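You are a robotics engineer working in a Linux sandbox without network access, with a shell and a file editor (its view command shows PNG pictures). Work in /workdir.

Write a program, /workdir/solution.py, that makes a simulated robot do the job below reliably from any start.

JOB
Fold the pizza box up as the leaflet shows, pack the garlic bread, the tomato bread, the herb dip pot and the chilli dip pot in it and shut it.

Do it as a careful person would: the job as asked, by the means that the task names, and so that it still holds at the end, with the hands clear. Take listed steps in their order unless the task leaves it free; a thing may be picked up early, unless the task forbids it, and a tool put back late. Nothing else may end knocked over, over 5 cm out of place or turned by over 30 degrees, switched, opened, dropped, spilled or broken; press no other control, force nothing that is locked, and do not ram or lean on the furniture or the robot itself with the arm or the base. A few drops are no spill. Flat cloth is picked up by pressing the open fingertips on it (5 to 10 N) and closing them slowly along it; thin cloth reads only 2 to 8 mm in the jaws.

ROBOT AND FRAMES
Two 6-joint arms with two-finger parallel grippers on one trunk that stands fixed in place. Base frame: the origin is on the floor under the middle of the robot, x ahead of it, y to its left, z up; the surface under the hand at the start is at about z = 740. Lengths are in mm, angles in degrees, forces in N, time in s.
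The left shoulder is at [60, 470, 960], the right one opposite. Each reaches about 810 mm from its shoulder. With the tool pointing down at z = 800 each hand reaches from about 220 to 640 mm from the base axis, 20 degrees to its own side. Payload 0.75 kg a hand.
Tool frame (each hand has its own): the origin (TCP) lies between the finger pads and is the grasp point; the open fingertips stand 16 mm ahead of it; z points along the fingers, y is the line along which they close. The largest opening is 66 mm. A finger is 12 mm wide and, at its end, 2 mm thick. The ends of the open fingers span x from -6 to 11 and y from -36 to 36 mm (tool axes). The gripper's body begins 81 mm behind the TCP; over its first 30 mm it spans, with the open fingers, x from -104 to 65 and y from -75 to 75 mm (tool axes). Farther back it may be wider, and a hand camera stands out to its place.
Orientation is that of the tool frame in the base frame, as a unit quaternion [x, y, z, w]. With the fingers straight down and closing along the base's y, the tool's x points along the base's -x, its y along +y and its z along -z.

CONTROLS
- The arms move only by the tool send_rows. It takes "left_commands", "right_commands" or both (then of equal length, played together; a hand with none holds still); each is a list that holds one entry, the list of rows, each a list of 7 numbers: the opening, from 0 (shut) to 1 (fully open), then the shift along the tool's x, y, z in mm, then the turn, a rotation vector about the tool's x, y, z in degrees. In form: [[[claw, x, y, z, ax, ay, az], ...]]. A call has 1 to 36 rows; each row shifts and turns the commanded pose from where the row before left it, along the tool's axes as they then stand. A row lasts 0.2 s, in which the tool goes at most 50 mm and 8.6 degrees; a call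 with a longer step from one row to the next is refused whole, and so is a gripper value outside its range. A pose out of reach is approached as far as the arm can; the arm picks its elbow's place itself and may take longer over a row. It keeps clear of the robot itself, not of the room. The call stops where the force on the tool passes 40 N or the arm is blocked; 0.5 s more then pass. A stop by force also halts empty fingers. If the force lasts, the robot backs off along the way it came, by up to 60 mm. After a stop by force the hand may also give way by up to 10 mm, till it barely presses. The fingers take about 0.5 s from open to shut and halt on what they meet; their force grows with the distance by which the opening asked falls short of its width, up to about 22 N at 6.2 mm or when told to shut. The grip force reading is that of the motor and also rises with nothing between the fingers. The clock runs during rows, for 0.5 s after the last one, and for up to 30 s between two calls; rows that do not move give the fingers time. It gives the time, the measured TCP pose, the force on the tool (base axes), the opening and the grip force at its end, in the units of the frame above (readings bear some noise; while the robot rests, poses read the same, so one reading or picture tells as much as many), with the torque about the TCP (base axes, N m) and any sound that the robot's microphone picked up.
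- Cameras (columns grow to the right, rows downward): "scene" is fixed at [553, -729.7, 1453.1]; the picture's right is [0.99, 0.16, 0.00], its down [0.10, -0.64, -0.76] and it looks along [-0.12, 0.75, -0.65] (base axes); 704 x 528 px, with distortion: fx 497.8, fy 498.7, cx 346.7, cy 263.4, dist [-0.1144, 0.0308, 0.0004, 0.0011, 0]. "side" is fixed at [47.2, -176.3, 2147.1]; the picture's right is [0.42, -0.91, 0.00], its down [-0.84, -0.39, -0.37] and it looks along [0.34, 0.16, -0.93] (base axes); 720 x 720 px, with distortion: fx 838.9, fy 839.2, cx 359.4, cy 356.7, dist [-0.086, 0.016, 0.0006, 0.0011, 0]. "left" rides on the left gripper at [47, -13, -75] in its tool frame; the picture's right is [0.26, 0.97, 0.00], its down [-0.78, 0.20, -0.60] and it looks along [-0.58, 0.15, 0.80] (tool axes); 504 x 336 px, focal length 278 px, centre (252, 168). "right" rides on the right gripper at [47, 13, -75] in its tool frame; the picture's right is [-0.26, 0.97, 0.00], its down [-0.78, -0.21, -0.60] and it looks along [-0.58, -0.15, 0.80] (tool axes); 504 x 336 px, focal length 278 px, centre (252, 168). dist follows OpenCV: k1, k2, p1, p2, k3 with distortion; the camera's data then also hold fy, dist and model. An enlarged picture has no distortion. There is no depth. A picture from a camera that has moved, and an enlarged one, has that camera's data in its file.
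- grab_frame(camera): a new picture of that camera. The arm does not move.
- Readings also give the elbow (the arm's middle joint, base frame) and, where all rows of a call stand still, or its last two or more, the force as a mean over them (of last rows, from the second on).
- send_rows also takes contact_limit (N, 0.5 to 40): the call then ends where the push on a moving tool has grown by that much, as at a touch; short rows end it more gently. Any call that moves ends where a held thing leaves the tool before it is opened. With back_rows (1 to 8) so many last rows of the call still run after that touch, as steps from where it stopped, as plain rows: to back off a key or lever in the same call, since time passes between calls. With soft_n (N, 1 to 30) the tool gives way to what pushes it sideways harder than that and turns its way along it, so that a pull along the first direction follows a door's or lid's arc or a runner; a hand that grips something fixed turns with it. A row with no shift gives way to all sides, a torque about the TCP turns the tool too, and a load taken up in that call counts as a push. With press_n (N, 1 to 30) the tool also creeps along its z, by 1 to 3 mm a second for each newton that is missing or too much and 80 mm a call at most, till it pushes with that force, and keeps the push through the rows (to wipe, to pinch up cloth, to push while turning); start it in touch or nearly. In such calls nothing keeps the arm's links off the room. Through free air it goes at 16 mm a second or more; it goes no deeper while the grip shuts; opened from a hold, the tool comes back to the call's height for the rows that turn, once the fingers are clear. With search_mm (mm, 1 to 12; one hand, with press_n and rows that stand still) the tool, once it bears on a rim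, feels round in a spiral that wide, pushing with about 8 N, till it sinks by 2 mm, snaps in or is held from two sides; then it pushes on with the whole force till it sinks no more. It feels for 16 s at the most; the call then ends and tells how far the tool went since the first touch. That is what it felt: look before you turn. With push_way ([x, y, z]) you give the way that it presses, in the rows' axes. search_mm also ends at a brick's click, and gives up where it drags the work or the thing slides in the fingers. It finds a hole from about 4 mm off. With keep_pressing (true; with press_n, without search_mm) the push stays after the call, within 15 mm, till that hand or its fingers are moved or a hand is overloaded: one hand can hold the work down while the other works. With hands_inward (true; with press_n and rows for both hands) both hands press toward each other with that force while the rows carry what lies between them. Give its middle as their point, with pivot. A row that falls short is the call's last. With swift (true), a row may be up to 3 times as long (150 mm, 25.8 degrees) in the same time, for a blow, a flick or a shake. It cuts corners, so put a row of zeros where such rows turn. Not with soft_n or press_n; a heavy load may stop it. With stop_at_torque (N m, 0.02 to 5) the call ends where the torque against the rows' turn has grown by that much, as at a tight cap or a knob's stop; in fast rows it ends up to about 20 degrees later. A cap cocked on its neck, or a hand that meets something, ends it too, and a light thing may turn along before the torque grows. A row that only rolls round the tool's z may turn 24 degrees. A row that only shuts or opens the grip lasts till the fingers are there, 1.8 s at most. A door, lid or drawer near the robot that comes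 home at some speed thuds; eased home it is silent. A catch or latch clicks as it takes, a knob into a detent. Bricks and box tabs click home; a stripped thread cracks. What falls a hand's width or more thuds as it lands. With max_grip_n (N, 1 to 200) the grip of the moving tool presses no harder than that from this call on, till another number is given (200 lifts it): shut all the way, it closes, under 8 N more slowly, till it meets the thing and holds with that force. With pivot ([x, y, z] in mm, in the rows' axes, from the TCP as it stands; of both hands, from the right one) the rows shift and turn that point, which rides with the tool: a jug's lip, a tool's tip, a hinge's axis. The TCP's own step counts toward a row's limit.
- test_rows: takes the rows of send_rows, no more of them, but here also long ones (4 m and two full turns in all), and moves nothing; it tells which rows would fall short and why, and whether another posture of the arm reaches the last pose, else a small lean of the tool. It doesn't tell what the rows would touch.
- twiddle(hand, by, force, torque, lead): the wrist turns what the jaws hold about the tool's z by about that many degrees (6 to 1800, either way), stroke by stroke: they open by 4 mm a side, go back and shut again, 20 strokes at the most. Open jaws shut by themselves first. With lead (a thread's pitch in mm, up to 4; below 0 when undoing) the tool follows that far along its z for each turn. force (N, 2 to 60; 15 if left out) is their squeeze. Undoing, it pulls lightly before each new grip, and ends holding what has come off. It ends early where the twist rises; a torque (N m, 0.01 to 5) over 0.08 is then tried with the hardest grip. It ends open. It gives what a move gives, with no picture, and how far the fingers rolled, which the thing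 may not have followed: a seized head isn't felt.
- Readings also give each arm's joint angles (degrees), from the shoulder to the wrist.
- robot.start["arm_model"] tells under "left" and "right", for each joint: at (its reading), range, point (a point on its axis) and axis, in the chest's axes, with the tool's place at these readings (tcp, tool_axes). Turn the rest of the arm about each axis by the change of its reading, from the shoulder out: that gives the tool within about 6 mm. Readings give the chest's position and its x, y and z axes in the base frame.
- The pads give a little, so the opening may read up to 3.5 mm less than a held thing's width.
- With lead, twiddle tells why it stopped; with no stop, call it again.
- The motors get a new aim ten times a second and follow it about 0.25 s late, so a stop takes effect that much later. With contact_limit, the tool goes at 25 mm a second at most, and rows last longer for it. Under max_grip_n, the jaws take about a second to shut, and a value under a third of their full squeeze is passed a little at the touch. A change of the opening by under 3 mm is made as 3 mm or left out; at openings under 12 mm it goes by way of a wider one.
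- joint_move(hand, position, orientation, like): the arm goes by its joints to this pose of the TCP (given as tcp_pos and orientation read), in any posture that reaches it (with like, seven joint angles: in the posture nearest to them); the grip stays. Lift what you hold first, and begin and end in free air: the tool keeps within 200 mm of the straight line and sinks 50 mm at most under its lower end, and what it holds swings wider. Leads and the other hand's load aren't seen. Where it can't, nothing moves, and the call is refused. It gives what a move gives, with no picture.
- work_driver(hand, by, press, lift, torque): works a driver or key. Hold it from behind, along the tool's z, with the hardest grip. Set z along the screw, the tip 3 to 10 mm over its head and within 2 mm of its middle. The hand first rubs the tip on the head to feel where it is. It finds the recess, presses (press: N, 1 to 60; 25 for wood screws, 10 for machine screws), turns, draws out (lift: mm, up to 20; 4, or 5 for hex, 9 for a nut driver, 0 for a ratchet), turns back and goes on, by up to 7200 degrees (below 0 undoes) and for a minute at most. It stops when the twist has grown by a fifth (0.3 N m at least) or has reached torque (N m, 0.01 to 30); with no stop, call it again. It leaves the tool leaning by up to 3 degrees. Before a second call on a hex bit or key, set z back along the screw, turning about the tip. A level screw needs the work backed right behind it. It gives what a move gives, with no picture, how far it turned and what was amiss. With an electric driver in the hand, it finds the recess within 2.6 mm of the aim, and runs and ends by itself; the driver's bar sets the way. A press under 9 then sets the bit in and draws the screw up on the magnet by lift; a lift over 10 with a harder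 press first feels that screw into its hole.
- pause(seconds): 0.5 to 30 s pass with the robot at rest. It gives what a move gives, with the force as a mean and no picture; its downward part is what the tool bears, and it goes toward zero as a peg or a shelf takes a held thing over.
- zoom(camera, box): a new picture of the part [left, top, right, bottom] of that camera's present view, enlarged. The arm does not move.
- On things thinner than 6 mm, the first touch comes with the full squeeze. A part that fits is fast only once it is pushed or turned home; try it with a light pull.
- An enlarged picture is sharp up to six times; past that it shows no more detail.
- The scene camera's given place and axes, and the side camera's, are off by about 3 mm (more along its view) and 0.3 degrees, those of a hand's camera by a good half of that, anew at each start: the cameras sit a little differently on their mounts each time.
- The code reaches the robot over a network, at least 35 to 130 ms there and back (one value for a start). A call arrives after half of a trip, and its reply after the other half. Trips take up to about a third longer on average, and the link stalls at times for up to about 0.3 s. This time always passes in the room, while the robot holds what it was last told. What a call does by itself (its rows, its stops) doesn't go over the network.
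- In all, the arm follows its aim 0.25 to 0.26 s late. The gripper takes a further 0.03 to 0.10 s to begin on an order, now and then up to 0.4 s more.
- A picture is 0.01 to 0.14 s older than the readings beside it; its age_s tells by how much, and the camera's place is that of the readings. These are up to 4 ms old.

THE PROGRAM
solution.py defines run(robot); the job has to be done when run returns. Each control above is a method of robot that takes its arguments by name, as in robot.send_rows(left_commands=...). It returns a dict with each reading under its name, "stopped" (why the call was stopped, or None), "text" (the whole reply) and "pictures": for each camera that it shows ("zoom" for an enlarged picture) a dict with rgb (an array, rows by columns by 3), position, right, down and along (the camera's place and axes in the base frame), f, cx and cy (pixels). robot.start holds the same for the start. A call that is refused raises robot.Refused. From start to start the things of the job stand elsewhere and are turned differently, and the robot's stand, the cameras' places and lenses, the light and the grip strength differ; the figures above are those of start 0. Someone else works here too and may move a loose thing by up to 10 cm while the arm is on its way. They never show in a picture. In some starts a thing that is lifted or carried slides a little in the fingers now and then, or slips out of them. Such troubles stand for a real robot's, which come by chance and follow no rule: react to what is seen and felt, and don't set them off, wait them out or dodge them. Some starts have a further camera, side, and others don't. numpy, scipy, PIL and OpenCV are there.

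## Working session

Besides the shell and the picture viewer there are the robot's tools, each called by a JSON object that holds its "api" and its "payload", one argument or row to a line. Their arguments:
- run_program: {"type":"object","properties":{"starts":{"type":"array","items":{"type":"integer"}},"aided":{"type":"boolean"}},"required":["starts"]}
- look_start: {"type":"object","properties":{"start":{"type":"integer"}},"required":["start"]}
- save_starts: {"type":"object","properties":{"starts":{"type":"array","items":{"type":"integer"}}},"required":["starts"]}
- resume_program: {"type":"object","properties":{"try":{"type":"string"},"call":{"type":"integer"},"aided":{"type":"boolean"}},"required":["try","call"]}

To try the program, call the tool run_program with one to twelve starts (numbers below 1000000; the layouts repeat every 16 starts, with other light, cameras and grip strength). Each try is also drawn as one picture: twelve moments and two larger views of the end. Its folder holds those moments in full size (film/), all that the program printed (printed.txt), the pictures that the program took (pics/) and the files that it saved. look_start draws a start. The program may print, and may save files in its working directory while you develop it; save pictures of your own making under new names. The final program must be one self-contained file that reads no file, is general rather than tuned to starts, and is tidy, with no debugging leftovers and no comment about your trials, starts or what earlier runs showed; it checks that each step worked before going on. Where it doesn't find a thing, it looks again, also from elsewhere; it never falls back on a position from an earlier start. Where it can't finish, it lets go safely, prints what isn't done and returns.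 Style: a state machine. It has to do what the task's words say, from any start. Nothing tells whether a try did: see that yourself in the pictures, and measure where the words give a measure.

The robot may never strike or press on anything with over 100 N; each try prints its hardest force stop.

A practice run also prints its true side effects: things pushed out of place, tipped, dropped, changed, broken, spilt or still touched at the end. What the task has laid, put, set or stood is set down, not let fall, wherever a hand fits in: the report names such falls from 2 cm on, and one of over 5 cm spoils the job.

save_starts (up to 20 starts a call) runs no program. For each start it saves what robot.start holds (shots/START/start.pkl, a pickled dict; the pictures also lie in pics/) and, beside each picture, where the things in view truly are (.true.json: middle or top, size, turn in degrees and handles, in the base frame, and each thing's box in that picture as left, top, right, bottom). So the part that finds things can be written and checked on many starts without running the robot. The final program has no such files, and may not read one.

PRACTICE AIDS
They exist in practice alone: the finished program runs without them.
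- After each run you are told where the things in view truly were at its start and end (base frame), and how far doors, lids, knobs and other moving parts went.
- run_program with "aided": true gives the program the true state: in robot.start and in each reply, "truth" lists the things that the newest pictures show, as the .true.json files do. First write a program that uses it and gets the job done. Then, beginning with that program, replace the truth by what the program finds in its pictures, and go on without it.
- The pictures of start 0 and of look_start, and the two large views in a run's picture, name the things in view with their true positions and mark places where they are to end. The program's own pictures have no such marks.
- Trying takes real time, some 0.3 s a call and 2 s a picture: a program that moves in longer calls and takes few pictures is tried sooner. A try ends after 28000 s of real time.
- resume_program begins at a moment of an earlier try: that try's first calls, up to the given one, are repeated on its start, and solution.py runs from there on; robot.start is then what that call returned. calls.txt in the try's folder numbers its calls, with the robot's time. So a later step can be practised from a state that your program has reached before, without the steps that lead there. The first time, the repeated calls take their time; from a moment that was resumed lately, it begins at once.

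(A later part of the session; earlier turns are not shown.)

```bash
cd /workdir && cat src/g_fold.py
```

```text
# ------------------------------------------------------------------- folding

# Where on its crease each panel is worked, and how far it reaches from there.
CREASES = {"near wall": (vec(-91.5, 40, 1.5), 48), "far wall": (vec(91.5, 40, 1.5), 48),
           "near wing": (vec(-87.2, -282, 1.5), 39.8), "far wing": (vec(87.2, -282, 1.5), 39.8),
           "inner wall": (vec(0, 151.3, 1.5), 47.4), "flap": (vec(0, -327.5, 1.5), 38.3)}
# The least angle for each. The wings have to clear the side walls, while the flap has to stay springy.
LID_EDGES = {"far wing": 89, "near wing": 89, "flap": 62}


def heading(angle, out=Y):
    """The way along a panel that has risen from `out` by an angle, and the way out of its outer face."""
    return out * cos(angle) + Z * sin(angle), out * sin(angle) - Z * cos(angle)


def on_inner_wall(wall, slope, r, off):
    """A point r along the inner wall and `off` outside it, given the slopes of front wall and inner wall."""
    along, outside = heading(slope)
    return vec(0, 96.3, 1.5) + 47.7 * heading(wall)[0] + 7 * heading((wall + slope) / 2)[0] + r * along + off * outside


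def on_lid(wall, lid, s, off=0):
    """A point s along the lid and `off` outside it, given the angles of back wall and lid."""
    along, outside = heading(wall + lid, -Y)
    return vec(0, -96.5, 1.5) + 48 * heading(wall, -Y)[0] + s * along + off * outside


class Folder(Worker):
    """The ways of folding card."""

    def pry(self, arm, name, hold=None):
        """Lifts a flat panel a little: one finger presses behind its crease, the other levers its edge up."""
        (crease, length), out = CREASES[name], PANELS[name][1]

        def lever(R, roll, width):
            T = turn(cross(out, Z), roll)
            return At(crease + (length - 61.5) * out + 1.5 * Z + corner_lift(R) + T @ out * width / 2, T @ R)

        def way(R):
            last = lever(R, 12, OPEN)
            pressing = [lever(R, *stage)._replace(push=-21 * Z) for stage in ((-2.6, OPEN), (22, 58), (44, 40))]
            return pressing + [last._replace(p=last.p + 60 * Z)]

        R = self.prepare(on_box(arm, across(out), way), hold)
        start = lever(R, -4, OPEN)
        self.go(arm, At(start.p + 7 * Z, start.R))
        arm.settle()
        self.unsure[name] = (20, 10)
        with suppress(Stopped):
            self.go(arm, At(start.p + 1.5 * Z, step=4), At(push=-21 * Z))
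            for roll in np.arange(-3.4, 0.5, 0.6):
                if arm.read("wrist_torque") @ self.box.B @ cross(out, Z) < -0.3:
                    break
                self.go(arm, lever(R, roll, OPEN))
            self.go(arm, At(push=-21 * Z - 4.5 * out))
            arm.grip(0, max_grip_n=17)
            DEBUG_W(arm)
            behind, rolls = np.clip(arm.width() - length, 0, 26), np.linspace(3.5, 44.5, 8)
            widths = [behind * cos(roll) + math.sqrt(length**2 - (behind * sin(roll))**2) for roll in rolls]
            arm.gap = min(widths[-1] - 3, widths[0] - 8)
            self.go(arm, *(lever(R, roll, width)._replace(push=-21 * Z - 4.5 * out * (roll < 20))
                           for roll, width in zip(rolls, widths)), At(push=-14 * Z, rows=5))
            DEBUG_W(arm)
        DEBUG_W(arm, True)
        # The pressing fingertip digs into the card, and comes out of it as the hand rolls back.
        rolled = np.linalg.norm(rotvec(arm.aimed()[1] @ (self.box.B @ R).T))
        self.go(arm, At(gap=min(arm.width() + 8, OPEN), push=-4 * Z, rows=4),
                *(lever(R, roll, OPEN)._replace(gap=OPEN, push=NO_PUSH, rows=3) for roll in (30, 12) if roll < rolled), max_grip_n=200)
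        arm.leave(OPEN)

    def bend(self, arm, name, past, seconds, rest, hold=None, deepest=26):
        """Pinches a raised panel, stands it up and rolls it `past` the upright for some seconds."""
        (crease, length), out = CREASES[name], PANELS[name][1]

        def pinched(R, angle, roll=0):
            along, outside = heading(angle, out)
            depth = min(deepest, length * sin(max(self.box[name], 14)) - 4.5)
            width = (depth * cos(angle) + CARD) / sin(angle)
            T = turn(cross(out, Z), roll)
            p = length * along + 1.5 * outside - out * width / 2 - depth * Z
            return At(crease + T @ p, T @ R, min(width + 22, OPEN))

        def way(R):
            return [pinched(R, max(self.box[name], 14))] + [pinched(R, 90, roll) for roll in (0, past / 2, past)]

        R = self.prepare(on_box(arm, across(out), way), hold)
        self.go(arm, way(R)[0])
        arm.settle(1.5)
        self.unsure[name] = (rest, 14)
        arm.grip(0, max_grip_n=200)
        rising = [pinched(R, angle) for angle in np.linspace(max(self.box[name], 14), 90, 8)[1:]]
        rolling = [pinched(R, 90, roll) for roll in np.linspace(0, past, 2 + past // 7)]
        self.go(arm, *(s._replace(gap=0, push=-3 * Z) for s in rising + rolling))
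        DEBUG_W(arm, True)
        if seconds:
            self.rig.wait(seconds)
        self.go(arm, *(s._replace(gap=0) for s in rolling[-2::-1]))
        arm.leave(40)

    def press_over(self, arm, name, end, hold):
        """Presses a panel that stands about half way over on to its parent, so that it rests a little past upright."""
        (crease, length), out = CREASES[name], PANELS[name][1]

        def pressing(R, angle, share=1.0):
            along, outside = heading(angle, out)
            return At(crease + (length - 9) * along + 2.5 * outside - 25.5 * out, R, 50, -share * max(angle - 80, 0) * 0.16 * outside)

        def behind(R):
            edge = length * cos(min(self.box[name], 80)) + 8
            return At(crease + (edge - 25.5) * out + max((length - 7) * sin(self.box[name]) - 7, 8) * Z, R, 50)

        R = self.prepare(on_box(arm, across(out), lambda R: [behind(R), pressing(R, 90), pressing(R, end)]), hold)
        self.unsure[name] = (0.66 * end - 10, 12)
        self.go(arm, behind(R))
        self.go(arm, *(pressing(R, angle) for angle in np.linspace(80, end, 10)), step=6)
        DEBUG_MISS(self, arm)
        self.rig.wait(8)
        self.go(arm, *(pressing(R, angle, 0.5) for angle in np.linspace(end, 70, 8)[1:]))
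        arm.leave()

    def ear_move(self, arm, name):
        """Pinching an ear from above and turning the hand about its crease."""
        out, ahead = SIDES[name.split()[0]] * X, PANELS[name][1]

        def turned(posture, angle, gap=None):
            flip, lean, tilt = posture
            T = turn(cross(out, ahead), angle)
            R = turn(Y, -tilt) @ turn(X, lean) @ T @ axes(flip * ahead)
            slack, inward = 6 + 30 * abs(R[2, 1]), T @ -out
            p = (91.5 + 28.5 * cos(self.box[PANELS[name][0]])) * out + 93.2 * ahead + 30 * Z + 44 * T @ ahead + inward * (slack - 3) / 4 + 16 * R[:, 2]
            return At(p, R, gap or slack, inward * angle / 100)

        options = [(0.6 * abs(lean) + tilt, (flip, lean * -arm.side, tilt))
                   for flip in (1, -1) for lean in (0, 8, 16, 24, 30, -10) for tilt in (0, 8)]
        return on_box(arm, options, lambda posture: [turned(posture, min(self.box[name], 0), 30)] + [
            turned(posture, angle) for angle in (30, 60, 90, 120, 152)]), turned

    def turn_ear(self, arm, name, hold):
        move, turned = self.ear_move(arm, name)
        posture = self.prepare(move, hold, inset=72)
        start, wall = min(self.box[name], 90), PANELS[name][0]
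        self.go(arm, turned(posture, start, 30)._replace(push=NO_PUSH))
        arm.settle(1.5)
        self.unsure.update({name: (start, 25), wall: (self.box[wall] - 3, 6)})
        self.pinch(arm, f"the {name}")
        self.unsure[name] = (88, 20)
        arm.grip(turned(posture, start).gap, 4)
        self.go(arm, *(turned(posture, angle) for angle in np.linspace(start, 152, 16)[1:]))
        self.rig.wait(7)
        with suppress(Stopped):
            self.go(arm, *(turned(posture, angle) for angle in np.linspace(152, 90, 5)[1:]))
        arm.leave(24)

    def lift_front(self):
        """Gets a finger under the inner wall's edge, pinches it and draws the front wall up by it."""
        arm = self.left

        def scooping(R, wall, slope, beyond, tilt=25, gap=OPEN):
            edge = on_inner_wall(wall, slope, 47.7, 1.5)
            tip = vec(0, edge[1] + beyond, max(edge[2] - 15, 1)) + corner_lift(R)
            return At(tip - heading(-tilt)[0] * gap / 2, turn(X, -tilt) @ R, gap)

        def pinched(R, wall, slope, width):
            return At(on_inner_wall(wall, slope, 47.7, 1.5) - Y * width / 2 - 14 * Z, R, 0)

        def way(R):
            wall, slope = self.box["front wall"], min(self.box.slope("inner wall"), 90)
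            return [scooping(R, wall, slope, 8), scooping(R, wall, slope, -9),
                    scooping(R, max(wall + 4, 12), max(slope + 4, 32), -7, 15, 50)] + [
                pinched(R, *stage) for stage in ((20, 45, 14), (45, 70, 6), (70, 90, 3), (88, 105, 3)) if stage[0] > wall + 4]

        R = self.prepare(on_box(arm, across(Y), way), "floor from behind", 90, self.locking_moves())
        first, *rest = way(R)
        self.go(arm, At(first.p + 5 * Z))
        arm.settle(1.5)
        self.unsure.update({"front wall": (10, 15), "wall top": (13, 6), "inner wall": (7, 7)})
        self.go(arm, first._replace(push=-3 * Z, rows=3), rest[0], rest[1]._replace(push=NO_PUSH), *rest[2:], step=5, max_grip_n=200)
        self.pinch(arm, "the inner wall")
        self.unsure["front wall"] = (50, 15)
        self.rig.wait(5)
        self.go(arm, pinched(R, 65, 80, 3), step=8)
        arm.leave(OPEN, 40)

    def locking_moves(self):
        """The left hand squeezing the double wall, and the right one lying across its top,
        with its camera on one side of the near wall or the other."""
        def lying(posture):
            u, spin, lean = posture
            R, top = turn(Z, spin) @ axes(Y, -lean * Y), vec(u, 102, 58)
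            return [At(top + vec(0, -100, 62), R, 0), At(top + 14 * Z, R, 0), At(top, R, 0, -28 * Z)]

        return [on_box(self.left, [(0, axes(X)), (5, axes(-X))], lambda R: [At(vec(0, 150, 90), R), At(vec(0, 90, 16), R)]),
                on_box(self.right, [(abs(lean - 72) / 2, (u, spin, lean)) for lean in (72, 67, 76)
                                    for u, spin in ((-50, 0), (-80, -13))], lying, TOUCHING)]

    def roll_front(self):
        """Rolls the inner wall over the ears into the box and leaves the double wall squeezed."""
        arm, (squeezing, lying) = self.left, self.locking_moves()

        def pushing(R, wall, slope, gap=None, force=0, tilt=15, clear=0):
            if slope <= 105:
                tip = on_inner_wall(wall, slope, 47.7, 1.5) + vec(0, 9 + clear, -12)
            else:
                slack = 4 * max(sin(slope), 0) + 3 * np.clip((230 - slope) / 40, 0, 1)
                tip = on_inner_wall(wall, slope, 38, 2.5) + (slack + clear) * Y
            gap = gap or min(OPEN, (101 - tip[1]) / cos(tilt))
            return At(tip + heading(-tilt)[0] * gap / 2, turn(X, -tilt) @ R, gap, -force * heading(slope)[1])

        def righting(R, wall, clear=0):
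            tip = vec(0, 99 + 47.7 * cos(wall) + clear, np.clip(47.7 * sin(wall) - 14, 2, 28))
            return At(tip - heading(-35)[0] * OPEN / 2, turn(X, -35) @ R, OPEN, -4 * Y * (wall > 80))

        def way(R):
            wall, slope = self.box["front wall"], self.box.slope("inner wall")
            stages = [(65, 85, 50, 1), (75, 105, 50, 1), (84, 120, 60, 2), (87, 135, 66, 2), (88, 150, 66, 2),
                      (88, 165, 66, 3), (88, 180, 66, 4), (88, 195, 56, 4), (88, 210, None, 5), (88, 225, None, 5, 8),
                      (89, 240, None, 5, 0)]
            if slope - wall > 55:
                # An inner wall that has been rolled before is too limp to draw the front wall up.
                return [righting(R, min(wall, 80), 10), righting(R, (wall + 88) / 2), righting(R, 88)] + [
                    pushing(R, *stage) for stage in stages[-3:]]
            return [pushing(R, wall, slope, 50 if slope < 105 else OPEN, clear=clear) for clear in (10, 0)] + [
                pushing(R, *stage) for stage in stages if stage[1] > slope + 3]

        R = self.prepare(on_box(arm, squeezing.options, way, TOUCHING), "floor from behind", 90, [lying], 50)
        self.unsure.update({"front wall": (65, 25), "wall top": (55, 20), "inner wall": (65, 30)})
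        self.go(arm, way(R)[0])
        self.go(arm, *way(R)[1:], step=6)
        DEBUG_TELL(self, "rolled", arm)
        self.squeeze_front(R)

    def squeeze_front(self, R):
        """Squeezes the double wall. The hand rolls meanwhile, which lifts the tabs over the floor to their slots."""
        arm = self.left

        def squeezing(tilt, width, rows=4):
            return At(vec(0, 98, 49) + turn(X, tilt) @ vec(0, -width / 2, -30), turn(X, tilt) @ R, 0, 3 * Y, rows=rows)

        for _ in range(3):
            gap = arm.width() + 12
            tip = vec(0, ((arm.pose()[0] - self.box.origin) @ self.box.V) - arm.width() / 2 + 2, 16)
            self.go(arm, At(tip + heading(14)[0] * gap / 2, turn(X, 14) @ R, gap, 4 * Y, rows=4))
            self.go(arm, squeezing(14, 26, 5), At(rows=2), squeezing(9, 19), squeezing(4, 14), squeezing(0, 11),
                    squeezing(-5, 9), At(rows=2), squeezing(0, 9)._replace(push=NO_PUSH), At(rows=2))
            DEBUG_TELL(self, "squeezed", arm)
            if 4 < arm.width() < 11:
                return
        raise Trouble("the inner wall has not gone in")

    def press_tabs_home(self):
        """The right hand presses on the double wall's top while the left one drags the inner wall down."""
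        left, right, lying = self.left, self.right, self.locking_moves()[1]
        clicks, gripped = self.rig.clicks, left.aimed()[0]
        self.release()
        far, near, down = lying.way(self.posture_for(lying), self.box)
        right.move(At(right.aimed()[0] - 80 * self.box.V + 30 * Z))
        self.swing(right, far)
        for ahead in (0, 5, -3):
            right.move(At(near.p + ahead * self.box.V))
            right.settle()
            right.move(At(down.p + ahead * self.box.V, step=3), At(push=-16 * Z, rows=4))
            for force in (24, 29):
                if right.read("contact_force")[2] < 28:
                    right.move(At(push=-force * Z, rows=3), At(rows=2))
            DEBUG_TELL(self, 'pressed', right)
            left.move(At(gripped - 7 * Z, push=-23 * Z, rows=5), At(rows=2))
            DEBUG_TELL(self, 'dragged', left)
            left.move(At(push=NO_PUSH), At(gripped, gap=14, rows=3), At(rows=2))
            DEBUG_TELL(self, 'opened', right)
            if self.rig.clicks == clicks:
                left.grip(0, 3)
            right.move(At(push=NO_PUSH), At(near.p))
            if self.rig.clicks > clicks:
                break
        right.move(far)
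        left.leave(50)
        if self.rig.clicks > clicks:
            self.box = self.box.folded({"wall top": 86, "inner wall": 94})
            self.unsure = {"front wall": (88, 6)}

    def press_down(self, spot, out, gap, force, seconds, inset=80):
        """Presses on a place of the box with the tips of the left hand."""
        arm = self.left
        R = self.prepare(on_box(arm, across(out, (0, 8, 16)), lambda R: [At(spot + corner_lift(R), R, gap)]), inset=inset)
        self.go(arm, At(spot + corner_lift(R) + 12 * Z), At(spot + corner_lift(R), step=4), At(push=-force * Z, rows=3))
        DEBUG_MISS(self, arm)
        self.rig.wait(seconds)
        arm.leave()

    def lift_lid(self):
        """Takes the flap, draws back wall and lid upright, and lays them back for the work on wings and flap."""
        arm = self.right

        def holding(R, wall, lid, pull=0, r=19):
            return At(on_lid(wall, lid, 183) + r * heading(60, -Y)[0], turn(X, 30) @ R, 0, pull * heading(wall + lid, -Y)[0])

        def way(R):
            wall, lid = self.box["back wall"], self.box["lid"]
            edge = on_lid(wall, lid, 183) + 38.3 * heading(wall + lid + max(self.box["flap"], 16), -Y)[0]
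            return [At(edge + vec(0, 7, -8), turn(X, 20) @ R, 28), holding(R, wall, lid, r=28), holding(R, wall, lid)] + [
                holding(R, *stage) for stage in ((20, 3, 2), (40, 5, 4), (62, 8, 7), (82, 10, 10)) if stage[0] > wall + 5]

        R = self.prepare(on_box(arm, across(Y, (0, 8, 16)), way, TOUCHING), "floor from the front")
        around, standing, deeper, *rising = way(R)
        self.go(arm, around)
        arm.settle(1.5)
        self.unsure.update({"flap": (20, 15)})
        arm.grip(0, max_grip_n=200)
        self.go(arm, standing, step=6)
        self.go(arm, At(gap=13, rows=3), deeper._replace(gap=13, rows=3))
        self.pinch(arm, "the flap")
        self.unsure.update({"back wall": (20, 20), "lid": (0, 10), "flap": (5, 15)})
        self.go(arm, *rising, step=12)
        DEBUG_SNAP(self, "lid up")
        self.pinch(arm, "the flap")
        self.go(arm, *(holding(R, *stage) for stage in ((62, 8, 4), (40, 5, 3), (20, 3, 3), (0, 0, 3))), step=12)
        arm.move(At(push=-5 * Z))
        self.box, self.unsure = as_held(self.box, "lid"), {"flap": (25, 15)}
        self.hold("lid")
        arm.leave(30)

    def prop_lid(self):
        """Lifts the lid by its near wing, so that it stays far enough off the table for a hand to get under it."""
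        arm = self.right

        def holding(posture, wall, lid, pull=0):
            roll, follow = posture
            return At(on_lid(wall, lid, 60, -20) - 83 * X, turn(X, 18 - follow * (wall + lid)) @ turn(Y, roll) @ axes(Y), 0,
                      pull * heading(wall + lid, -Y)[0])

        def way(posture):
            wall = self.box["back wall"]
            return [holding(posture, wall, self.box["lid"])._replace(gap=30)] + [
                holding(posture, *stage) for stage in ((22, 3, 3), (42, 5, 6), (66, 6, 8)) if stage[0] > wall]

        options = [(20 * (0.7 - follow) + abs(roll - 6) / 4, (roll, follow)) for roll in (6, -3, -10) for follow in (0.7, 0.55, 0.4)]
        posture = self.prepare(on_box(arm, options, way, TOUCHING), "floor from the front")
        DEBUG("   prop", posture)
        self.go(arm, way(posture)[0])
        self.pinch(arm, "the wing")
        self.unsure.update({"back wall": (20, 12), "lid": (0, 6)})
        self.go(arm, *way(posture)[1:], step=10)
        DEBUG_SNAP(self, "propping")
        self.rig.wait(8)
        self.go(arm, holding(posture, 48, 4, 3), holding(posture, 32, 1), step=10)
        DEBUG_SNAP(self, "lowered")
        arm.leave(30)

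    def closing_moves(self):
        """The right hand pushing the lid up and over from below, and the left one keeping the box in place."""
        def pushing(wall, lid, s, lean, gap, force=0):
            return At(on_lid(wall, lid, s, 2.5) - heading(lean)[0] * gap / 2, turn(X, lean) @ axes(X), gap, force * Y)

        def under(_):
            wall = min(self.box.slope("lid"), 40)
            stages = [(18, 1, 165, 64, 0), (28, 4, 165, 68, 0), (45, 10, 150, 70, 0), (58, 15, 115, 72, 20),
                      (68, 17, 80, 72, 50, 1), (78, 18, 60, 72, 66, 3), (90, 18, 57, 72, 66, 5)]
            first = pushing(max(wall - 5, 4), 0, 168, np.interp(wall, [9, 18], [50, 66]), 0)
            return [At(first.p + vec(0, -50, 60), turn(X, 50) @ axes(X), 0), At(first.p + vec(0, -38, 3), first.R, 0),
                    first] + [pushing(*stage) for stage in stages if stage[0] > wall]

        def over(_):
            return [pushing(*stage) for stage in ((90, 38, 54, 62, 66, 6), (90, 55, 52, 50, 66, 6), (90, 66, 54, 42, 66, 3))]

        def stopping(R):
            return [At(vec(0, 93, 27), R, 28)] + [
                At(vec(0, 98.5, z) + heading(180 - lean)[0] * gap / 2, turn(X, -lean) @ R, gap, -force * Y)
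                for lean, gap, z, force in ((0, 26, 32, 3), (20, 40, 34, 5), (40, 50, 36, 5), (60, 40, 36, 5), (60, 28, 36, 5))]

        return (on_box(self.left, across(Y, (0,)), stopping, TOUCHING),
                on_box(self.right, [(0, None)], under, TOUCHING), on_box(self.right, [(0, None)], over, TOUCHING))

    def bring_lid_over(self):
        """Pushes the back wall up and the lid over till its wings have entered the box."""
        left, right, (stopping, under, over) = self.left, self.right, self.closing_moves()
        R = self.prepare(stopping, inset=100, also=(under, over))
        pinching, *stop = stopping.way(R, self.box)
        left.move(pinching)
        self.pinch(left, "the front wall", 5)
        left.move(At(push=-6 * Z))
        high, low, *rising = under.way(None, self.box)
        self.swing(right, high, 130)
        right.move(low)
        self.unsure.update({"back wall": (50, 25), "lid": (20, 20)})
        right.move(*rising, step=8)
        DEBUG_SNAP(self, "wall up")
        left.move(stop[0]._replace(rows=4), *stop[1:])
        for station in over.way(None, self.box):
            self.rig.play({right: right.line([station], 8), left: left.line([At(push=-station.push)])})
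        away = At(stop[-1].p + 36 * self.box.V + 10 * Z, push=NO_PUSH)
        self.rig.play({right: right.line([At(push=NO_PUSH)]), left: left.line([away])})
        DEBUG_SNAP(self, "ajar")
        self.box = self.box.folded({"back wall": 89, "lid": 62})
        self.unsure.update({"back wall": (89, 3), "lid": (62, 10)})

    def tucking_move(self):
        """One finger on the lid takes it down while the other tucks the flap in behind the front wall."""
        def forked(R, slope, s, lean, gap, back=0, down=0):
            tip = on_lid(89, 91 - slope, s, 2)
            return At(tip + heading(-lean)[0] * gap / 2, turn(X, -lean) @ R, gap, -back * Y - down * Z)

        def way(R):
            slope = max(180 - self.box.slope("lid"), 15)
            s = np.interp(self.box["flap"], [35, 70], [174, 159])
            return [forked(R, *stage) for stage in (
                (slope + 4, s, 20, 60), ((slope + 15) / 2, s, 20, 58), (15, s, 20, 56), (15, 153, 27, 46, 1),
                (14, 147, 34, 36, 2), (8, 146, 38, 34, 2, 1), (7, 149, 12, 44, 0, 1), (6, 149, 8, OPEN, 0, 2),
                (0, 149, 8, OPEN, 0, 5))]

        return on_box(self.left, across(Y, (0, 8)), way, TOUCHING)

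    def back_up_lid(self):
        """Puts the right hand behind a lid that stands ajar, so that the box cannot slide away."""
        behind = self.closing_moves()[2].way(None, self.box)[-1]._replace(push=NO_PUSH)
        self.swing(self.right, behind._replace(p=behind.p + self.box.B @ vec(0, -50, 40)))
        self.unsure.update({"back wall": (88, 4), "lid": (max(self.box["lid"], 60), 10)})
        self.right.move(behind, step=8)

    def press_lid_shut(self):
        """Shuts the lid. The flap springs against the inner wall and holds it down."""
        arm, move = self.left, self.tucking_move()
        posture = self.hover(move, 40)
        if self.box.slope("lid") < 138:
            self.unsure.update({"back wall": (60, 25), "lid": (35, 20), "near wing": (90, 12), "far wing": (90, 12)})
            raise Trouble("the wings have not entered the box")
        stations = move.way(posture, self.box)
        self.unsure.update({"back wall": (87, 4), "lid": (90, 15), "flap": (85, 15)})
        arm.move(*(station._replace(rows=5) for station in stations[:6]), step=5)
        DEBUG_TELL(self, "tuck", arm, (0, 60, 60), 110)
        arm.move(*(station._replace(rows=4) for station in stations[6:]), At(push=-7 * Z, rows=3), step=5)
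        self.rig.wait(8)
        self.right.move(At(self.right.aimed()[0] + self.box.B @ vec(0, -40, 40), push=NO_PUSH))
        arm.move(At(push=NO_PUSH, rows=3), At(arm.aimed()[0] + 120 * Z), step=8)
        DEBUG_SNAP(self, "let go")
```

```bash
cd /workdir && cat src/e_arm.py
```

```text
# ---------------------------------------------------------------------- arms

OPEN = 66.0
TIP = vec(3, 0, 14)
NO_PUSH = np.zeros(3)
# A station: place, axes, opening, push, and the longest step and the fewest rows on the way there.
At = namedtuple("At", "p R gap push step rows", defaults=(None, None, None, None, None, 1))
FINGER_EDGES = np.array([
    [(7.2, -33.5, 18.53), (-3.77, -33.5, 19.04), Y], [(8.81, 33.5, 14.93), (-1.34, 33.5, 14.91), -Y],
    [(-3.94, -33.6, 16.75), (-9.79, -35, -5.29), Y], [(-1.85, 33.6, 13.43), (-8.19, 35, -6.59), -Y],
    [(5.89, -35.5, 21.54), (11.73, -42, -1.56), X], [(9.28, 34, 13.21), (16.03, 38, -11.88), X]])
# The hand as balls (place from the fingertips, radius): first the shut fingers, then the body.
HAND_BALLS = np.array([(0, s * y, z, r) for s in (1, -1) for y, z, r in ((2, -4, 5), (4, -20, 9), (7, -42, 15), (9, -68, 22))]
                      + [(2, -55, -104, 24), (2, 0, -104, 25), (2, 55, -104, 24), (47, 0, -100, 27),
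                         (-50, 0, -135, 27), (-97, 0, -135, 29), (0, 0, -150, 35), (0, 0, -205, 40)], float)
FINGERS = 8
RADII = np.r_[HAND_BALLS[:, 3], [36] * 5]


class Arm:
    """One arm. Its poses are those of the point midway between the fingertips, as they truly stand."""

    def __init__(self, rig, name):
        self.rig, self.name = rig, name
        self.side = 1 if name == "left" else -1
        self.shoulder = vec(*rig.reading["chest position"]) + rig.reading["arm_model"][name]["point"][1]
        self.error = np.zeros(len(ERROR_SPREAD))
        self.mount = np.zeros(3)
        self.aim = self.lead = self.joints()
        self.sent = self.read_pose()
        self.heading, self.trim = np.zeros(6), np.zeros(6)
        self.gap, self.push = OPEN, NO_PUSH

    def read(self, what):
        return np.array(self.rig.reading[f"{self.name}_{what}"], float)

    def width(self):
        return float(self.read("gripper_width"))

    def read_pose(self):
        return self.read("tcp_pos"), Rotation.from_quat(self.read("orientation")).as_matrix()

    def joints(self):
        rough = np.radians(np.delete(self.read("joint angles"), 2)) * MIRROR[self.name]
        fine = inverse(self.shoulder, *self.read_pose(), rough)
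        return fine if fine is not None and np.abs(fine - rough).max() < 0.02 else rough

    def pose_at(self, q):
        p, R = forward(self.shoulder, q, self.error)
        return p + R @ TIP, R

    def pose(self):
        return self.pose_at(self.joints())

    def aimed(self):
        return self.pose_at(self.aim)

    def balls(self, q, gap, as_read=False):
        """The middles of the balls that stand for hand and forearm."""
        elbow, wrist, tcp, R, _ = links(self.shoulder, q, NO_ERROR if as_read else self.error)
        hand = HAND_BALLS[:, :3] + TIP
        hand[:FINGERS, 1] += np.sign(hand[:FINGERS, 1]) * gap / 2
        return np.r_[tcp + hand @ R.T, wrist + np.outer([0.2, 0.4, 0.6, 0.8, 1], elbow - wrist)]

    def off_the_trunk(self, q, gap):
        """The robot keeps an arm clear of its trunk by the readings, not by where the arm truly is."""
        balls = self.balls(q, gap, as_read=True)
        return (np.maximum(balls[:, 0] - 180, balls[:, 2] - 835) - RADII).min()

    def solve(self, p, R, like=None, rounds=3):
        """The joint readings at which the fingertips stand at a pose, or None if there are none."""
        offsets = np.radians(self.error[:6])
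        q = vec(0, 0, 0, 0, 1, 0) if like is None else like
        tcp, flange = p - R @ TIP, R @ from_rotvec(self.error[18:]).T
        for i in range(rounds):
            tcp = tcp + p - self.pose_at(q)[0] if i else tcp
            q = inverse(self.shoulder, tcp, flange, q + offsets)
            if q is None:
                return None
            q = q - offsets
        return q if np.all(q > LOW + 0.03) and np.all(q < HIGH - 0.03) else None

    def command_for(self, q, push=NO_PUSH):
        """The pose to ask for so that the joints come to q in spite of weight and friction."""
        give = give_way(self.shoulder, q, push)
        lead = q + give
        self.heading = np.where(np.abs(lead - self.lead) > 2e-4, np.sign(lead - self.lead), self.heading)
        self.heading[1:3] = np.where(np.abs(give) > 0.003, np.sign(give), self.heading)[1:3]
        self.aim, self.lead, self.push = q, lead, push
        sag, friction = sag_and_friction(self.shoulder, q)
        return forward(self.shoulder, lead - sag + friction * self.heading + self.trim)

    def rows_to(self, q, gap, push):
        p, R = self.command_for(q, push)
        p0, R0 = self.sent
        w = rotvec(R0.T @ R)
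        n = int(max(np.linalg.norm(p - p0) / 49, np.linalg.norm(w) / 8.5)) + 1
        self.sent, self.gap = (p, R), gap
        return [[float(np.clip(gap / OPEN, 0, 1)), *((R0 @ from_rotvec(w * i / n)).T @ (p - p0) / n).tolist(),
                 *(w / n).tolist()] for i in range(n)]

    def line(self, way, step=25, start=None):
        """Joint readings, openings and pushes along straight lines through a list of stations."""
        (q, gap, push), path = start or (self.aim, self.gap, self.push), []
        p0, R0 = self.pose_at(q)
        for station in way:
            p, R, end_gap, end_push = (old if new is None else new for old, new in zip((p0, R0, gap, push), station))
            w = rotvec(R0.T @ R)
            n = int(max(np.linalg.norm(p - p0) / (station.step or step), np.linalg.norm(w) / 6,
                        np.linalg.norm(end_push - push) / 8, station.rows - 1)) + 1
            for t in np.arange(1, n + 1) / n:
                q = self.solve(p0 + t * (p - p0), R0 @ from_rotvec(t * w), q)
                if q is None:
                    raise Trouble(f"the {self.name} arm cannot reach {np.round(p)}")
                path.append((q, gap + t * (end_gap - gap), push + t * (end_push - push)))
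            p0, R0, gap, push = p, R, end_gap, end_push
        return path

    def sweep(self, start, q, gap, pace=1.0):
        """The same along a straight line in the joints."""
        poses = [self.pose_at(start + t * (q - start)) for t in np.linspace(0, 1, 9)]
        length = sum(max(np.linalg.norm(b[0] - a[0]) / 36, np.linalg.norm(rotvec(a[1].T @ b[1])) / 7)
                     for a, b in zip(poses, poses[1:]))
        n = int(length / pace) + 2
        return [(start + t * (q - start), gap, NO_PUSH) for t in np.arange(1, n + 1) / n]

    def move(self, *way, step=25, **options):
        self.rig.play({self: self.line(way, step)}, **options)

    def grip(self, gap, rows=1, **options):
        self.rig.play({self: [(self.aim, gap, self.push)] * rows}, **options)

    def leave(self, gap=None, up=60, **options):
        """Stops pushing, sets the opening and goes straight up."""
        self.move(At(gap=gap, push=NO_PUSH, rows=3), At(self.aimed()[0] + up * Z), **options)

    def settle(self, within=0.8):
        """Takes out what is left between the aim and the readings. The hand must be free."""
        for _ in range(3):
            miss = self.aim - self.joints()
            if np.linalg.norm(self.pose()[0] - self.aimed()[0]) < within:
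                break
            matters = np.abs(miss) > np.radians([0.04, 0.04, 0.06, 0.12, 0.12, 0.5])
            self.heading = np.where(matters, np.sign(miss), self.heading)
            self.trim = np.clip(self.trim + 0.8 * miss * matters, -0.012, 0.012)
            self.grip(self.gap)

    def is_astray(self):
        """Whether a free hand stands somewhere else than it was sent."""
        (p, R), (aim, aimed_axes) = self.pose(), self.aimed()
        return np.linalg.norm(p - aim) > 15 or np.linalg.norm(rotvec(R @ aimed_axes.T)) > 3.5

    def resync(self):
        """After a stop the commanded pose is not known: sets it anew where the hand stands."""
        self.aim = self.lead = self.joints()
        self.heading, self.trim = np.zeros(6), np.zeros(6)
        self.sent = p, R = self.command_for(self.aim)
        try:
            self.rig.call("joint_move", hand=self.name, position=p.tolist(),
                          orientation=Rotation.from_matrix(R).as_quat().tolist(),
                          like=np.insert(np.degrees(self.aim * MIRROR[self.name]), 2, 0).tolist())
        except self.rig.robot.Refused:
            self.sent = self.read_pose()

    def shot(self):
        """A picture from the hand's camera, with the camera's place in the tool's frame, and the joints."""
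        view = View(self.rig.call("grab_frame", camera=self.name)["pictures"][self.name])
        p, R = self.read_pose()
        view.doubt = vec(0.4, 0.4, 1.2)
        return view.placed(R.T @ (view.p - p), R.T @ view.R), self.joints()

    def in_room(self, view, q):
        p, R = forward(self.shoulder, q, self.error)
        return view.placed(p + R @ (view.p + self.mount), R @ view.R)

    def view(self):
        return self.in_room(*self.shot())

    def find_mount(self, views):
        """Measures where the camera sits from the outline of the open fingers in its pictures."""
        mirror = vec(1, self.side, 1)
        t = np.linspace(0.12, 0.88, 10)[:, None]
        P = np.concatenate([a + t * (b - a) for a, b, _ in FINGER_EDGES]) * mirror
        along = np.repeat([unit(b - a) for a, b, _ in FINGER_EDGES], len(t), 0) * mirror
        out = np.repeat(FINGER_EDGES[:, 2], len(t), 0) * mirror
        bright = np.percentile([v.rgb.max(-1) for v in views], 70, axis=0).astype(np.float32)
        dark = -cv2.GaussianBlur(bright, (0, 0), 0.7)
        view = views[0].placed(np.mean([v.p for v in views], 0), views[0].R)
        x = np.zeros(3)
        for reach in (18, 10, 5, 3):
            q, n = view.placed(view.p + x, view.R).normals(P, along, out)
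            offset, found = steepest(*falls(dark, np.zeros(dark.shape), q, n, reach), 15)
            hits = q + offset[:, None] * n
            for _ in range(4):
                r, J = jacobian(lambda x: ((view.placed(view.p + x, view.R).project(P) - hits) * n).sum(1), x)
                w = found / (1 + (4 * r / reach)**2)
                x = x - np.linalg.solve(J.T @ (J * w[:, None]) + 0.05 * np.eye(3), J.T @ (w * r))
        self.mount = x

    def calibrate(self, shots, blank):
        """Fits the arm's build errors to pictures of the flat blank. Returns how many pictures agree."""
        self.find_mount([view for view, _ in shots])
        for reaches, spread in (((45, 32, 22, 14, 8, 5, 3), (12, 5)), ((20, 12, 6, 3), (8, 2.5)), ((6, 3, 3), (6, 1.5))):
            sightings = []
            for view, q in shots:
                tcp, R = forward(self.shoulder, q, self.error)
                x, information, count = fit_camera(self.in_room(view, q), blank, tcp, reaches, spread)
                if count > 28:
                    doubt = np.linalg.inv(information + 1e-4 * np.eye(6)) + np.diag(np.repeat([0.35, 0.1], 3)**2)
                    weight = np.linalg.cholesky(np.linalg.inv(doubt)).T
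                    sightings.append((q, tcp + x[:3], from_rotvec(x[3:]) @ R, weight))
            if not sightings:
                return 0

            def misfit(e):
                poses = [forward(self.shoulder, q, e) for q, *_ in sightings]
                return np.concatenate([weight @ np.r_[p - tcp, rotvec(R @ seen.T)]
                                       for (p, R), (_, tcp, seen, weight) in zip(poses, sightings)] + [e / ERROR_SPREAD])

            fit = least_squares(misfit, self.error, loss="soft_l1", max_nfev=25)
            self.error = fit.x
        misses = np.linalg.norm(fit.fun[:6 * len(sightings)].reshape(-1, 6), axis=1)
        DEBUG(self.name, "calib", misses, self.error, self.mount)
        return int((misses < 5).sum())


def fit_camera(view, box, about, reaches, spread):
    """Shifts and turns a camera about a point till the box's outline fits its picture.

    Returns the correction, its information matrix and how many edge points fit."""
    x, prior = np.zeros(6), np.diag(1 / np.repeat(spread, 3)**2)
    for reach in reaches:
        seen = view.moved(x, about)
        edges = box.edges(seen)
        offset, found = find_edges(seen, edges, reach)
        found &= edges.outer
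        P, n, hits = edges.P[found], edges.n[found], (edges.q + offset[:, None] * edges.n)[found]
        for _ in range(4):
            r, J = jacobian(lambda x: ((view.moved(x, about).project(P) - hits) * n).sum(1), x)
            w = 1 / (1 + (6 * r / reach)**2)**2 / (0.17 * reach)**2
            information = J.T @ (J * w[:, None])
            x = x - np.linalg.solve(information + prior, J.T @ (w * r) + prior @ x)
    return x, information, int((np.abs(r) < 0.8).sum())


class Rig:
    """The robot: its newest readings and its two arms."""

    def __init__(self, robot):
        self.robot, self.reading = robot, robot.start
        self.clicks = 0
        self.left, self.right = self.arms = [Arm(self, name) for name in HANDS]

    def call(self, control, **arguments):
        reply = getattr(self.robot, control)(**arguments)
        if "left_tcp_pos" in reply:
            self.reading = reply
        lines = reply["text"].split("\n")
        self.clicks += sum(line.count("click") for line in lines if line.startswith("heard"))
        cut_short = reply.get("stopped") or "".join(line for line in lines if "out of reach" in line)
        if cut_short and control != "joint_move":
            for arm in self.arms:
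                arm.gap = arm.gap if arm.gap == 0 else arm.width()
                arm.resync()
            raise Stopped(cut_short)
        return reply

    def wait(self, seconds):
        self.call("pause", seconds=seconds)

    def play(self, paths, **options):
        """Plays joint paths of one arm or both."""
        rows = {arm: [] for arm in paths}
        for i in range(max(map(len, paths.values()))):
            parts = {arm: arm.rows_to(*path[min(i, len(path) - 1)]) for arm, path in paths.items()}
            for arm, part in parts.items():
                rows[arm] += part + [[part[-1][0]] + [0.0] * 6] * (max(map(len, parts.values())) - len(part))
        for i in range(0, max(map(len, rows.values())), 36):
            self.call("send_rows", **{f"{arm.name}_commands": [r[i:i + 36]] for arm, r in rows.items()}, **options)
```

```bash
cd /workdir && cat src/c_box.py
```

```text
# ------------------------------------------------------------------- the box

def both_halves(half):
    return half + [(-u, v) for u, v in reversed(half)]


def pair(name, parent, out, outline):
    """A panel on the far side of the box and its twin on the near side."""
    return {f"{side} {name}": (parent.format(side), vec(s * out[0], out[1], 0), [(s * u, v) for u, v in outline])
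            for side, s in SIDES.items()}


SIDES = {"near": -1, "far": 1}
CARD = 3.0
# Each panel's parent, its way out from the crease, and its outline, which begins on that crease.
# Base and back wall both have their angle taken from the table, as the base can tip about their crease.
# In the flat blank, u runs across it to the far side and v along it from the lid to the front wall.
PANELS = {
    "base": ("", Y, both_halves([(91.5, -96.5), (91.5, 96.6)])),
    **pair("wall", "base", X, [(91.5, -92.9), (139.5, -92.9), (139.5, 93.4), (91.5, 93.4)]),
    **pair("front ear", "{} wall", Y, [(95, 93.4), (95, 154.5), (127.5, 154.5), (137.5, 134), (137.5, 93.4)]),
    **pair("back ear", "{} wall", -Y, [(95, -92.9), (95, -147), (127, -147), (137.3, -128), (137.5, -92.9)]),
    "front wall": ("base", Y, both_halves([(92.7, 96.6), (92.7, 144.6)])),
    "wall top": ("front wall", Y, both_halves([(88.5, 144.6), (88.5, 151.5)])),
    "inner wall": ("wall top", Y, both_halves([(88.3, 151.5), (85.3, 198.7), (69, 198.7), (65, 201.7),
                                               (35.5, 201.7), (32, 198.7)])),
    "back wall": ("", -Y, both_halves([(91.4, -96.5), (91.4, -144.5)])),
    "lid": ("back wall", -Y, both_halves([(87.2, -144.5), (87.2, -327.5)])),
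    **pair("wing", "lid", X, [(87.2, -150), (94, -151), (100, -154.5), (110, -164.5), (118.7, -177),
                              (127, -193.5), (127, -303.5), (87.2, -320)]),
    "flap": ("lid", -Y, both_halves([(82, -327.5), (70, -365.8)])),
}
NAMES = list(PANELS)
OUTLINES = [np.array([(u, v, CARD / 2) for u, v in outline]) for _, _, outline in PANELS.values()]
LEAST_ANGLE = vec(*(-48 if name.endswith(" ear") else -20 if name in ("lid", "flap") else 0 for name in NAMES))
MAP_CORNER = vec(-150, -380)


def study_panels():
    """Points along all outlines (panel, place, way along, way out), a map of the flat blank,
    and for each panel the creases that move it."""
    edges, flat = [], np.full((1200, 600), 255, np.uint8)
    moved_by = np.zeros((len(NAMES), len(NAMES)))
    for k, (outline, (parent, _, _)) in enumerate(zip(OUTLINES, PANELS.values())):
        cv2.fillPoly(flat, [np.round((outline[:, :2] - MAP_CORNER) * 2).astype(np.int32)], k)
        sense = np.sign(np.cross(outline, np.roll(outline, -1, 0))[:, 2].sum())
        for a, b in zip(outline, np.roll(outline, -1, 0)):
            length = np.linalg.norm(b - a)
            for t in (np.arange(length // 6) + 0.5) / max(length // 6, 1):
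                edges.append((k, a + t * (b - a), unit(b - a), sense * cross(unit(b - a), Z)))
        if parent:
            moved_by[k] = moved_by[NAMES.index(parent)]
        moved_by[k, k] = 1
    return (*map(np.array, zip(*edges)), flat, moved_by)


EDGE_PANEL, EDGE_PLACE, EDGE_ALONG, EDGE_OUT, FLAT_MAP, MOVED_BY = study_panels()
Edges = namedtuple("Edges", "index P q n outer")


class Box:
    """The box on the table: x and y of its base, its turn, and the angle of each crease."""

    def __init__(self, state):
        self.state = np.array(state, float)
        self.origin, self.yaw = vec(*self.state[:2], TABLE), self.state[2]
        self.B = rz(math.radians(self.yaw))
        self.U, self.V = self.B[:, 0], self.B[:, 1]
        self._frames = None

    @staticmethod
    def flat(x, y, yaw):
        return Box(np.r_[x, y, yaw, np.zeros(len(NAMES))])

    def __getitem__(self, name):
        return self.state[3 + NAMES.index(name)]

    def slope(self, name):
        """The sum of the creases' angles from the table to a panel."""
        return MOVED_BY[NAMES.index(name)] @ self.state[3:]

    def folded(self, angles):
        state = self.state.copy()
        for name, angle in angles.items():
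            state[3 + NAMES.index(name)] = angle
        return Box(state)

    def at(self, x, y, yaw):
        return Box(np.r_[x, y, yaw, self.state[3:]])

    def place(self, stations):
        """Takes stations from the box's frame (u, v, height) into the room."""
        return [s._replace(p=None if s.p is None else self.origin + self.B @ s.p,
                           R=None if s.R is None else self.B @ s.R,
                           push=None if s.push is None else self.B @ s.push) for s in stations]

    def P(self, u, v, z):
        return self.origin + self.B @ vec(u, v, z)

    def frames(self):
        """Each panel's turn and shift from the flat blank into the room."""
        if self._frames is None:
            frames = {"": (self.B, self.origin)}
            for (name, (parent, out, _)), outline, angle in zip(PANELS.items(), OUTLINES, self.state[3:]):
                R, t = frames[parent]
                folded = R @ turn(cross(out, Z), angle)
                frames[name] = folded, t + (R - folded) @ outline[0]
            self._frames = [np.array([frames[name][i] for name in NAMES]) for i in (0, 1)]
        return self._frames

    def polygons(self):
        return [outline @ R.T + t for outline, R, t in zip(OUTLINES, *self.frames())]

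    def points(self):
        Rs, ts = self.frames()
        return np.einsum("nij,nj->ni", Rs[EDGE_PANEL], EDGE_PLACE) + ts[EDGE_PANEL]

    def surface(self):
        """The points of the outlines, and some across the lid."""
        P = self.points()
        lid = P[EDGE_PANEL == NAMES.index("lid")][::4]
        return np.concatenate([P[::2]] + [lid.mean(0) + k * (lid - lid.mean(0)) for k in (0.25, 0.62)])

    def first_hit(self, eye, P):
        """Which panel each ray from the eye through P meets first (-1: none), and how far beyond P."""
        Rs, ts = self.frames()
        start, way = np.einsum("kij,ki->kj", Rs, eye - ts), (P - eye) @ Rs
        t = (CARD / 2 - start[:, 2:]) / (way[..., 2] + 1e-9)
        cell = np.clip((start[:, None, :2] + t[..., None] * way[..., :2] - MAP_CORNER) * 2 + 0.5, 0, [599, 1199])
        cell = cell.astype(int)
        t[(FLAT_MAP[cell[..., 1], cell[..., 0]] != np.arange(len(NAMES))[:, None]) | (t <= 0)] = np.inf
        nearest = t.min(0)
        return np.where(nearest < np.inf, t.argmin(0), -1), (nearest - 1) * np.linalg.norm(P - eye, axis=1)

    def edges(self, view):
        """The edge points that a view should show: outer ones with no card behind them, and inner ones."""
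        (Rs, ts), P = self.frames(), self.points()
        q = view.project(P)
        index = np.flatnonzero(np.all((q > 3) & (q < view.size - 3), 1) & (view.depth(P) > 30))
        P, R = P[index], Rs[EDGE_PANEL[index]]
        along, out = (np.einsum("nij,nj->ni", R, way[index]) for way in (EDGE_ALONG, EDGE_OUT))
        across = np.cross(P - view.p, along)
        sideways = np.linalg.norm(across, axis=1)
        across *= (np.sign((across * out).sum(1)) / (sideways + 1e-9))[:, None]
        behind, beyond = self.first_hit(view.p, P + across * (2 + view.depth(P) / view.f[0] * 1.5)[:, None])
        normal = Rs[behind][:, :, 2]
        slanted = np.abs((normal * R[:, :, 2]).sum(1)) < 0.8
        apart = np.abs(((P - ts[behind]) * normal).sum(1) - CARD / 2) > 4
        seen = (self.first_hit(view.p, P + 0.5 * out)[1] > -4) & (sideways > 0.25 * view.depth(P))
        seen &= (behind < 0) | (apart & (beyond > 0)) | (slanted & (beyond > -6))
        outer = behind < 0
        P = P + across * (outer * CARD / 2 * np.abs((across * R[:, :, 2]).sum(1)))[:, None]
        return Edges(index[seen], P[seen], *view.normals(P[seen], along[seen], across[seen]), outer[seen])

    def gradients(self, index, P, g):
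        """How g . P changes with each number of the state, for points of the outlines."""
        Rs, ts = self.frames()
        creases = np.array([R @ outline[0] + t for outline, R, t in zip(OUTLINES, Rs, ts)])
        ways = np.array([R @ cross(PANELS[name][1], Z) for name, R in zip(NAMES, Rs)])
        swing = (np.cross(P, g) @ ways.T - g @ np.cross(ways, creases).T) * MOVED_BY[EDGE_PANEL[index]]
        return np.c_[g[:, :2], np.radians(np.cross(P - self.origin, g)[:, 2]), np.radians(swing)]


# ------------------------------------------------- finding the box in pictures

Sighting = namedtuple("Sighting", "box spread share count")


def find_edges(view, edges, reach):
    """How far from where it is expected each edge lies in the picture, and which are found."""
    offset, found = steepest(*falls(view.warm, view.hidden, edges.q, edges.n, reach), 22)
    found &= np.nan_to_num(sample(view.card, edges.q + (offset[:, None] + 2.5) * edges.n), nan=1) < 0.5
    s, fall = falls(view.light, view.hidden, edges.q, edges.n, min(reach, 4))
    inner_offset, inner_found = steepest(s, np.abs(fall), 0.08)
    return np.where(edges.outer, offset, inner_offset), np.where(edges.outer, found, inner_found & (reach < 7))


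def cover_score(views, box):
    """How much card, and how little table, the box would cover."""
    polygons = box.polygons()
    return sum(4 * view.evidence[view.mask(polygons, 0.5) > 0].sum() for view in views)


def edge_score(views, box, name):
    """How well the pictures show the edges that tell a panel's angle. The lid's print would pass for inner ones."""
    score, off_crease = 0, np.abs((EDGE_PLACE - OUTLINES[NAMES.index(name)][0]) @ PANELS[name][1]) > 1
    for view in views:
        edges = box.edges(view)
        counted = off_crease[edges.index] & (edges.outer | (name != "lid"))
        fall = np.abs(falls(view.light, view.hidden, edges.q, edges.n, 1.5)[1]).max(1)
        width = np.minimum(view.f[0] / view.depth(edges.P), 1.5) * (sample(view.hidden, edges.q, 0, 1) == 0)
        score += 25 * ((np.clip((fall - 0.04) / 0.1, 0, 1) - 0.4) * width)[counted].sum()
    return score


def climb(score, x, steps, first, last):
    """Pattern search for the highest score, with steps that shrink from `first` to `last` times."""
    best, size = score(x), first
    while size >= last:
        tried = [x + sign * size * step for step in steps for sign in (1, -1)]
        scores = [score(y) for y in tried]
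        if max(scores) > best + 1e-6:
            best, x = max(scores), tried[np.argmax(scores)]
        else:
            size /= 2
    return x


def slide_to_fit(views, box, leeway):
    """Shifts and turns the box, by about `leeway` mm, to where it covers the most card."""
    def score(x):
        away = (x - box.state[:3]) * [1, 1, 3] / leeway
        return cover_score(views, box.at(*x)) - 40 * away @ away

    turns = [np.r_[box.U[:2] * v * 0.006, 0.35] for v in (0, -120, -250)]
    return box.at(*climb(score, box.state[:3], [X, Y, *turns], max(leeway / 2, 3), 1.5))


def swing_to_fit(views, box, name, expected, spread):
    """Sets one crease to the angle that suits the pictures best."""
    tried = np.arange(LEAST_ANGLE[NAMES.index(name)], expected + 2.5 * spread + 1, 3.0)
    boxes = [box.folded({name: angle}) for angle in tried]
    scores = [cover_score(views, b) + edge_score(views, b, name) for b in boxes]
    return boxes[np.argmax(scores - 25 * np.minimum(((tried - expected) / spread)**2, 6))]


def fit_edges(views, box, prior, spread):
    """Fits the whole state, and a small shift of each camera, to the edges in the pictures."""
    size = len(prior)
    x = np.r_[box.state, np.zeros(3 * len(views))]
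    mean = np.r_[prior, x[size:]]
    firmness = 1 / np.concatenate([spread] + [view.doubt for view in views])**2
    for reach in (7, 5, 4, 3, 2.5):
        box, rows, misses, trust, expected, good = Box(x[:size]), [], [], [], 0, 0
        for k, view in enumerate(views):
            mine = slice(size + 3 * k, size + 3 * k + 3)
            view = view.placed(view.p + x[mine], view.R)
            edges = box.edges(view)
            offset, found = find_edges(view, edges, reach)
            g = np.column_stack([((view.project(edges.P + e) - edges.q) * edges.n).sum(1) for e in (X, Y, Z)])
            J = np.zeros((len(g), len(x)))
            J[:, :size], J[:, mine] = box.gradients(edges.index, edges.P, g), -g
            pixels = np.linalg.norm(g, axis=1)
            rows.append(J[found])
            misses.append(offset[found])
            trust.append(1 / (0.6 + (np.where(edges.outer, 1.0, 3.0) * pixels)**2)[found])
            clear = edges.outer & (sum(sample(view.hidden, edges.q + s * edges.n, 0, 1) for s in (-3, 3)) == 0)
            behind = edges.q + 4 * edges.n
            clear &= found | (sample(view.table, behind) > 0.5) | (sample(view.card, behind) > 0.9)
            expected += clear.sum()
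            good += (clear & found & (np.abs(offset) < 1.5 + 0.5 * pixels)).sum()
        J, miss, trust, step = np.concatenate(rows), np.concatenate(misses), np.concatenate(trust), 0 * x
        for _ in range(5):
            w = trust / (1 + (2.5 * (miss - J @ step) / reach)**2)**2
            information = J.T @ (J * w[:, None]) + np.diag(firmness)
            step = np.linalg.solve(information, J.T @ (w * miss) + firmness * (mean - x))
        x = x + step
    x[3:size] = np.maximum(x[3:size], LEAST_ANGLE)
    return Sighting(Box(x[:size]), np.sqrt(np.diag(np.linalg.inv(information)))[:size], good / max(expected, 1), good)


def track(views, box, leeway, changed):
    """Finds the box near where it was. `changed` gives creases with their likely angle and its spread."""
    spread = np.r_[leeway, leeway, leeway / 3, np.where(box.state[3:] == 0, 0.01, 3.0)]
    for name, (_, doubt) in changed.items():
        spread[3 + NAMES.index(name)] = doubt
    guess = box = box.folded({name: angle for name, (angle, _) in changed.items()})
    if leeway > 3:
        box = slide_to_fit(views, box, leeway)
    for _ in range(min(len(changed), 2)):
        box = box.at(*fit_edges(views, box, np.r_[guess.state[:3], box.state[3:]], spread).box.state[:3])
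        for name, (angle, doubt) in changed.items():
            box = swing_to_fit(views, box, name, angle, doubt)
    if changed:
        box = slide_to_fit(views, box, 3)
    seen = fit_edges(views, box, np.r_[guess.state[:3], box.state[3:]], spread)
    return seen._replace(box=Box(np.where(spread < 0.1, guess.state, seen.box.state)))


def search_near(views, box):
    """Tries the box as it is folded at all places and turns not too far from where it was."""
    tried = [box.state[:3] + (x, y, yaw) for x in range(-120, 121, 20) for y in range(-120, 121, 20)
             for yaw in range(-30, 31, 10)]
    return box.at(*max(tried, key=lambda x: cover_score(views, box.at(*x))))


def search_blank(views):
    """Tries the flat blank's shape all over the table."""
    corner, shape, mm = vec(-100, -750), (280, 400), 4.0
    evidence = sum(view.from_above(view.card - view.table, corner, shape, mm, TABLE) for view in views)
    best = (-np.inf, None)
    for yaw in range(-180, 180, 3):
        inner = np.zeros((201, 201), np.uint8)
        for polygon in Box.flat(0, 0, yaw).polygons():
            cv2.fillPoly(inner, [np.round(polygon[:, 1::-1] / mm + 100).astype(np.int32)], 1)
        rim = cv2.dilate(inner, np.ones((13, 13))) - inner
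        border = inner - cv2.erode(inner, np.ones((13, 13)))
        kernel = inner / inner.sum() + border / border.sum() - 1.5 * rim / rim.sum()
        score = cv2.filter2D(evidence, -1, kernel.astype(np.float32), borderType=cv2.BORDER_CONSTANT)
        at = np.unravel_index(np.argmax(score), shape)
        if score[at] > best[0]:
            best = (score[at], Box.flat(*(corner + mm * np.array(at)), yaw))
    return best[1]
```

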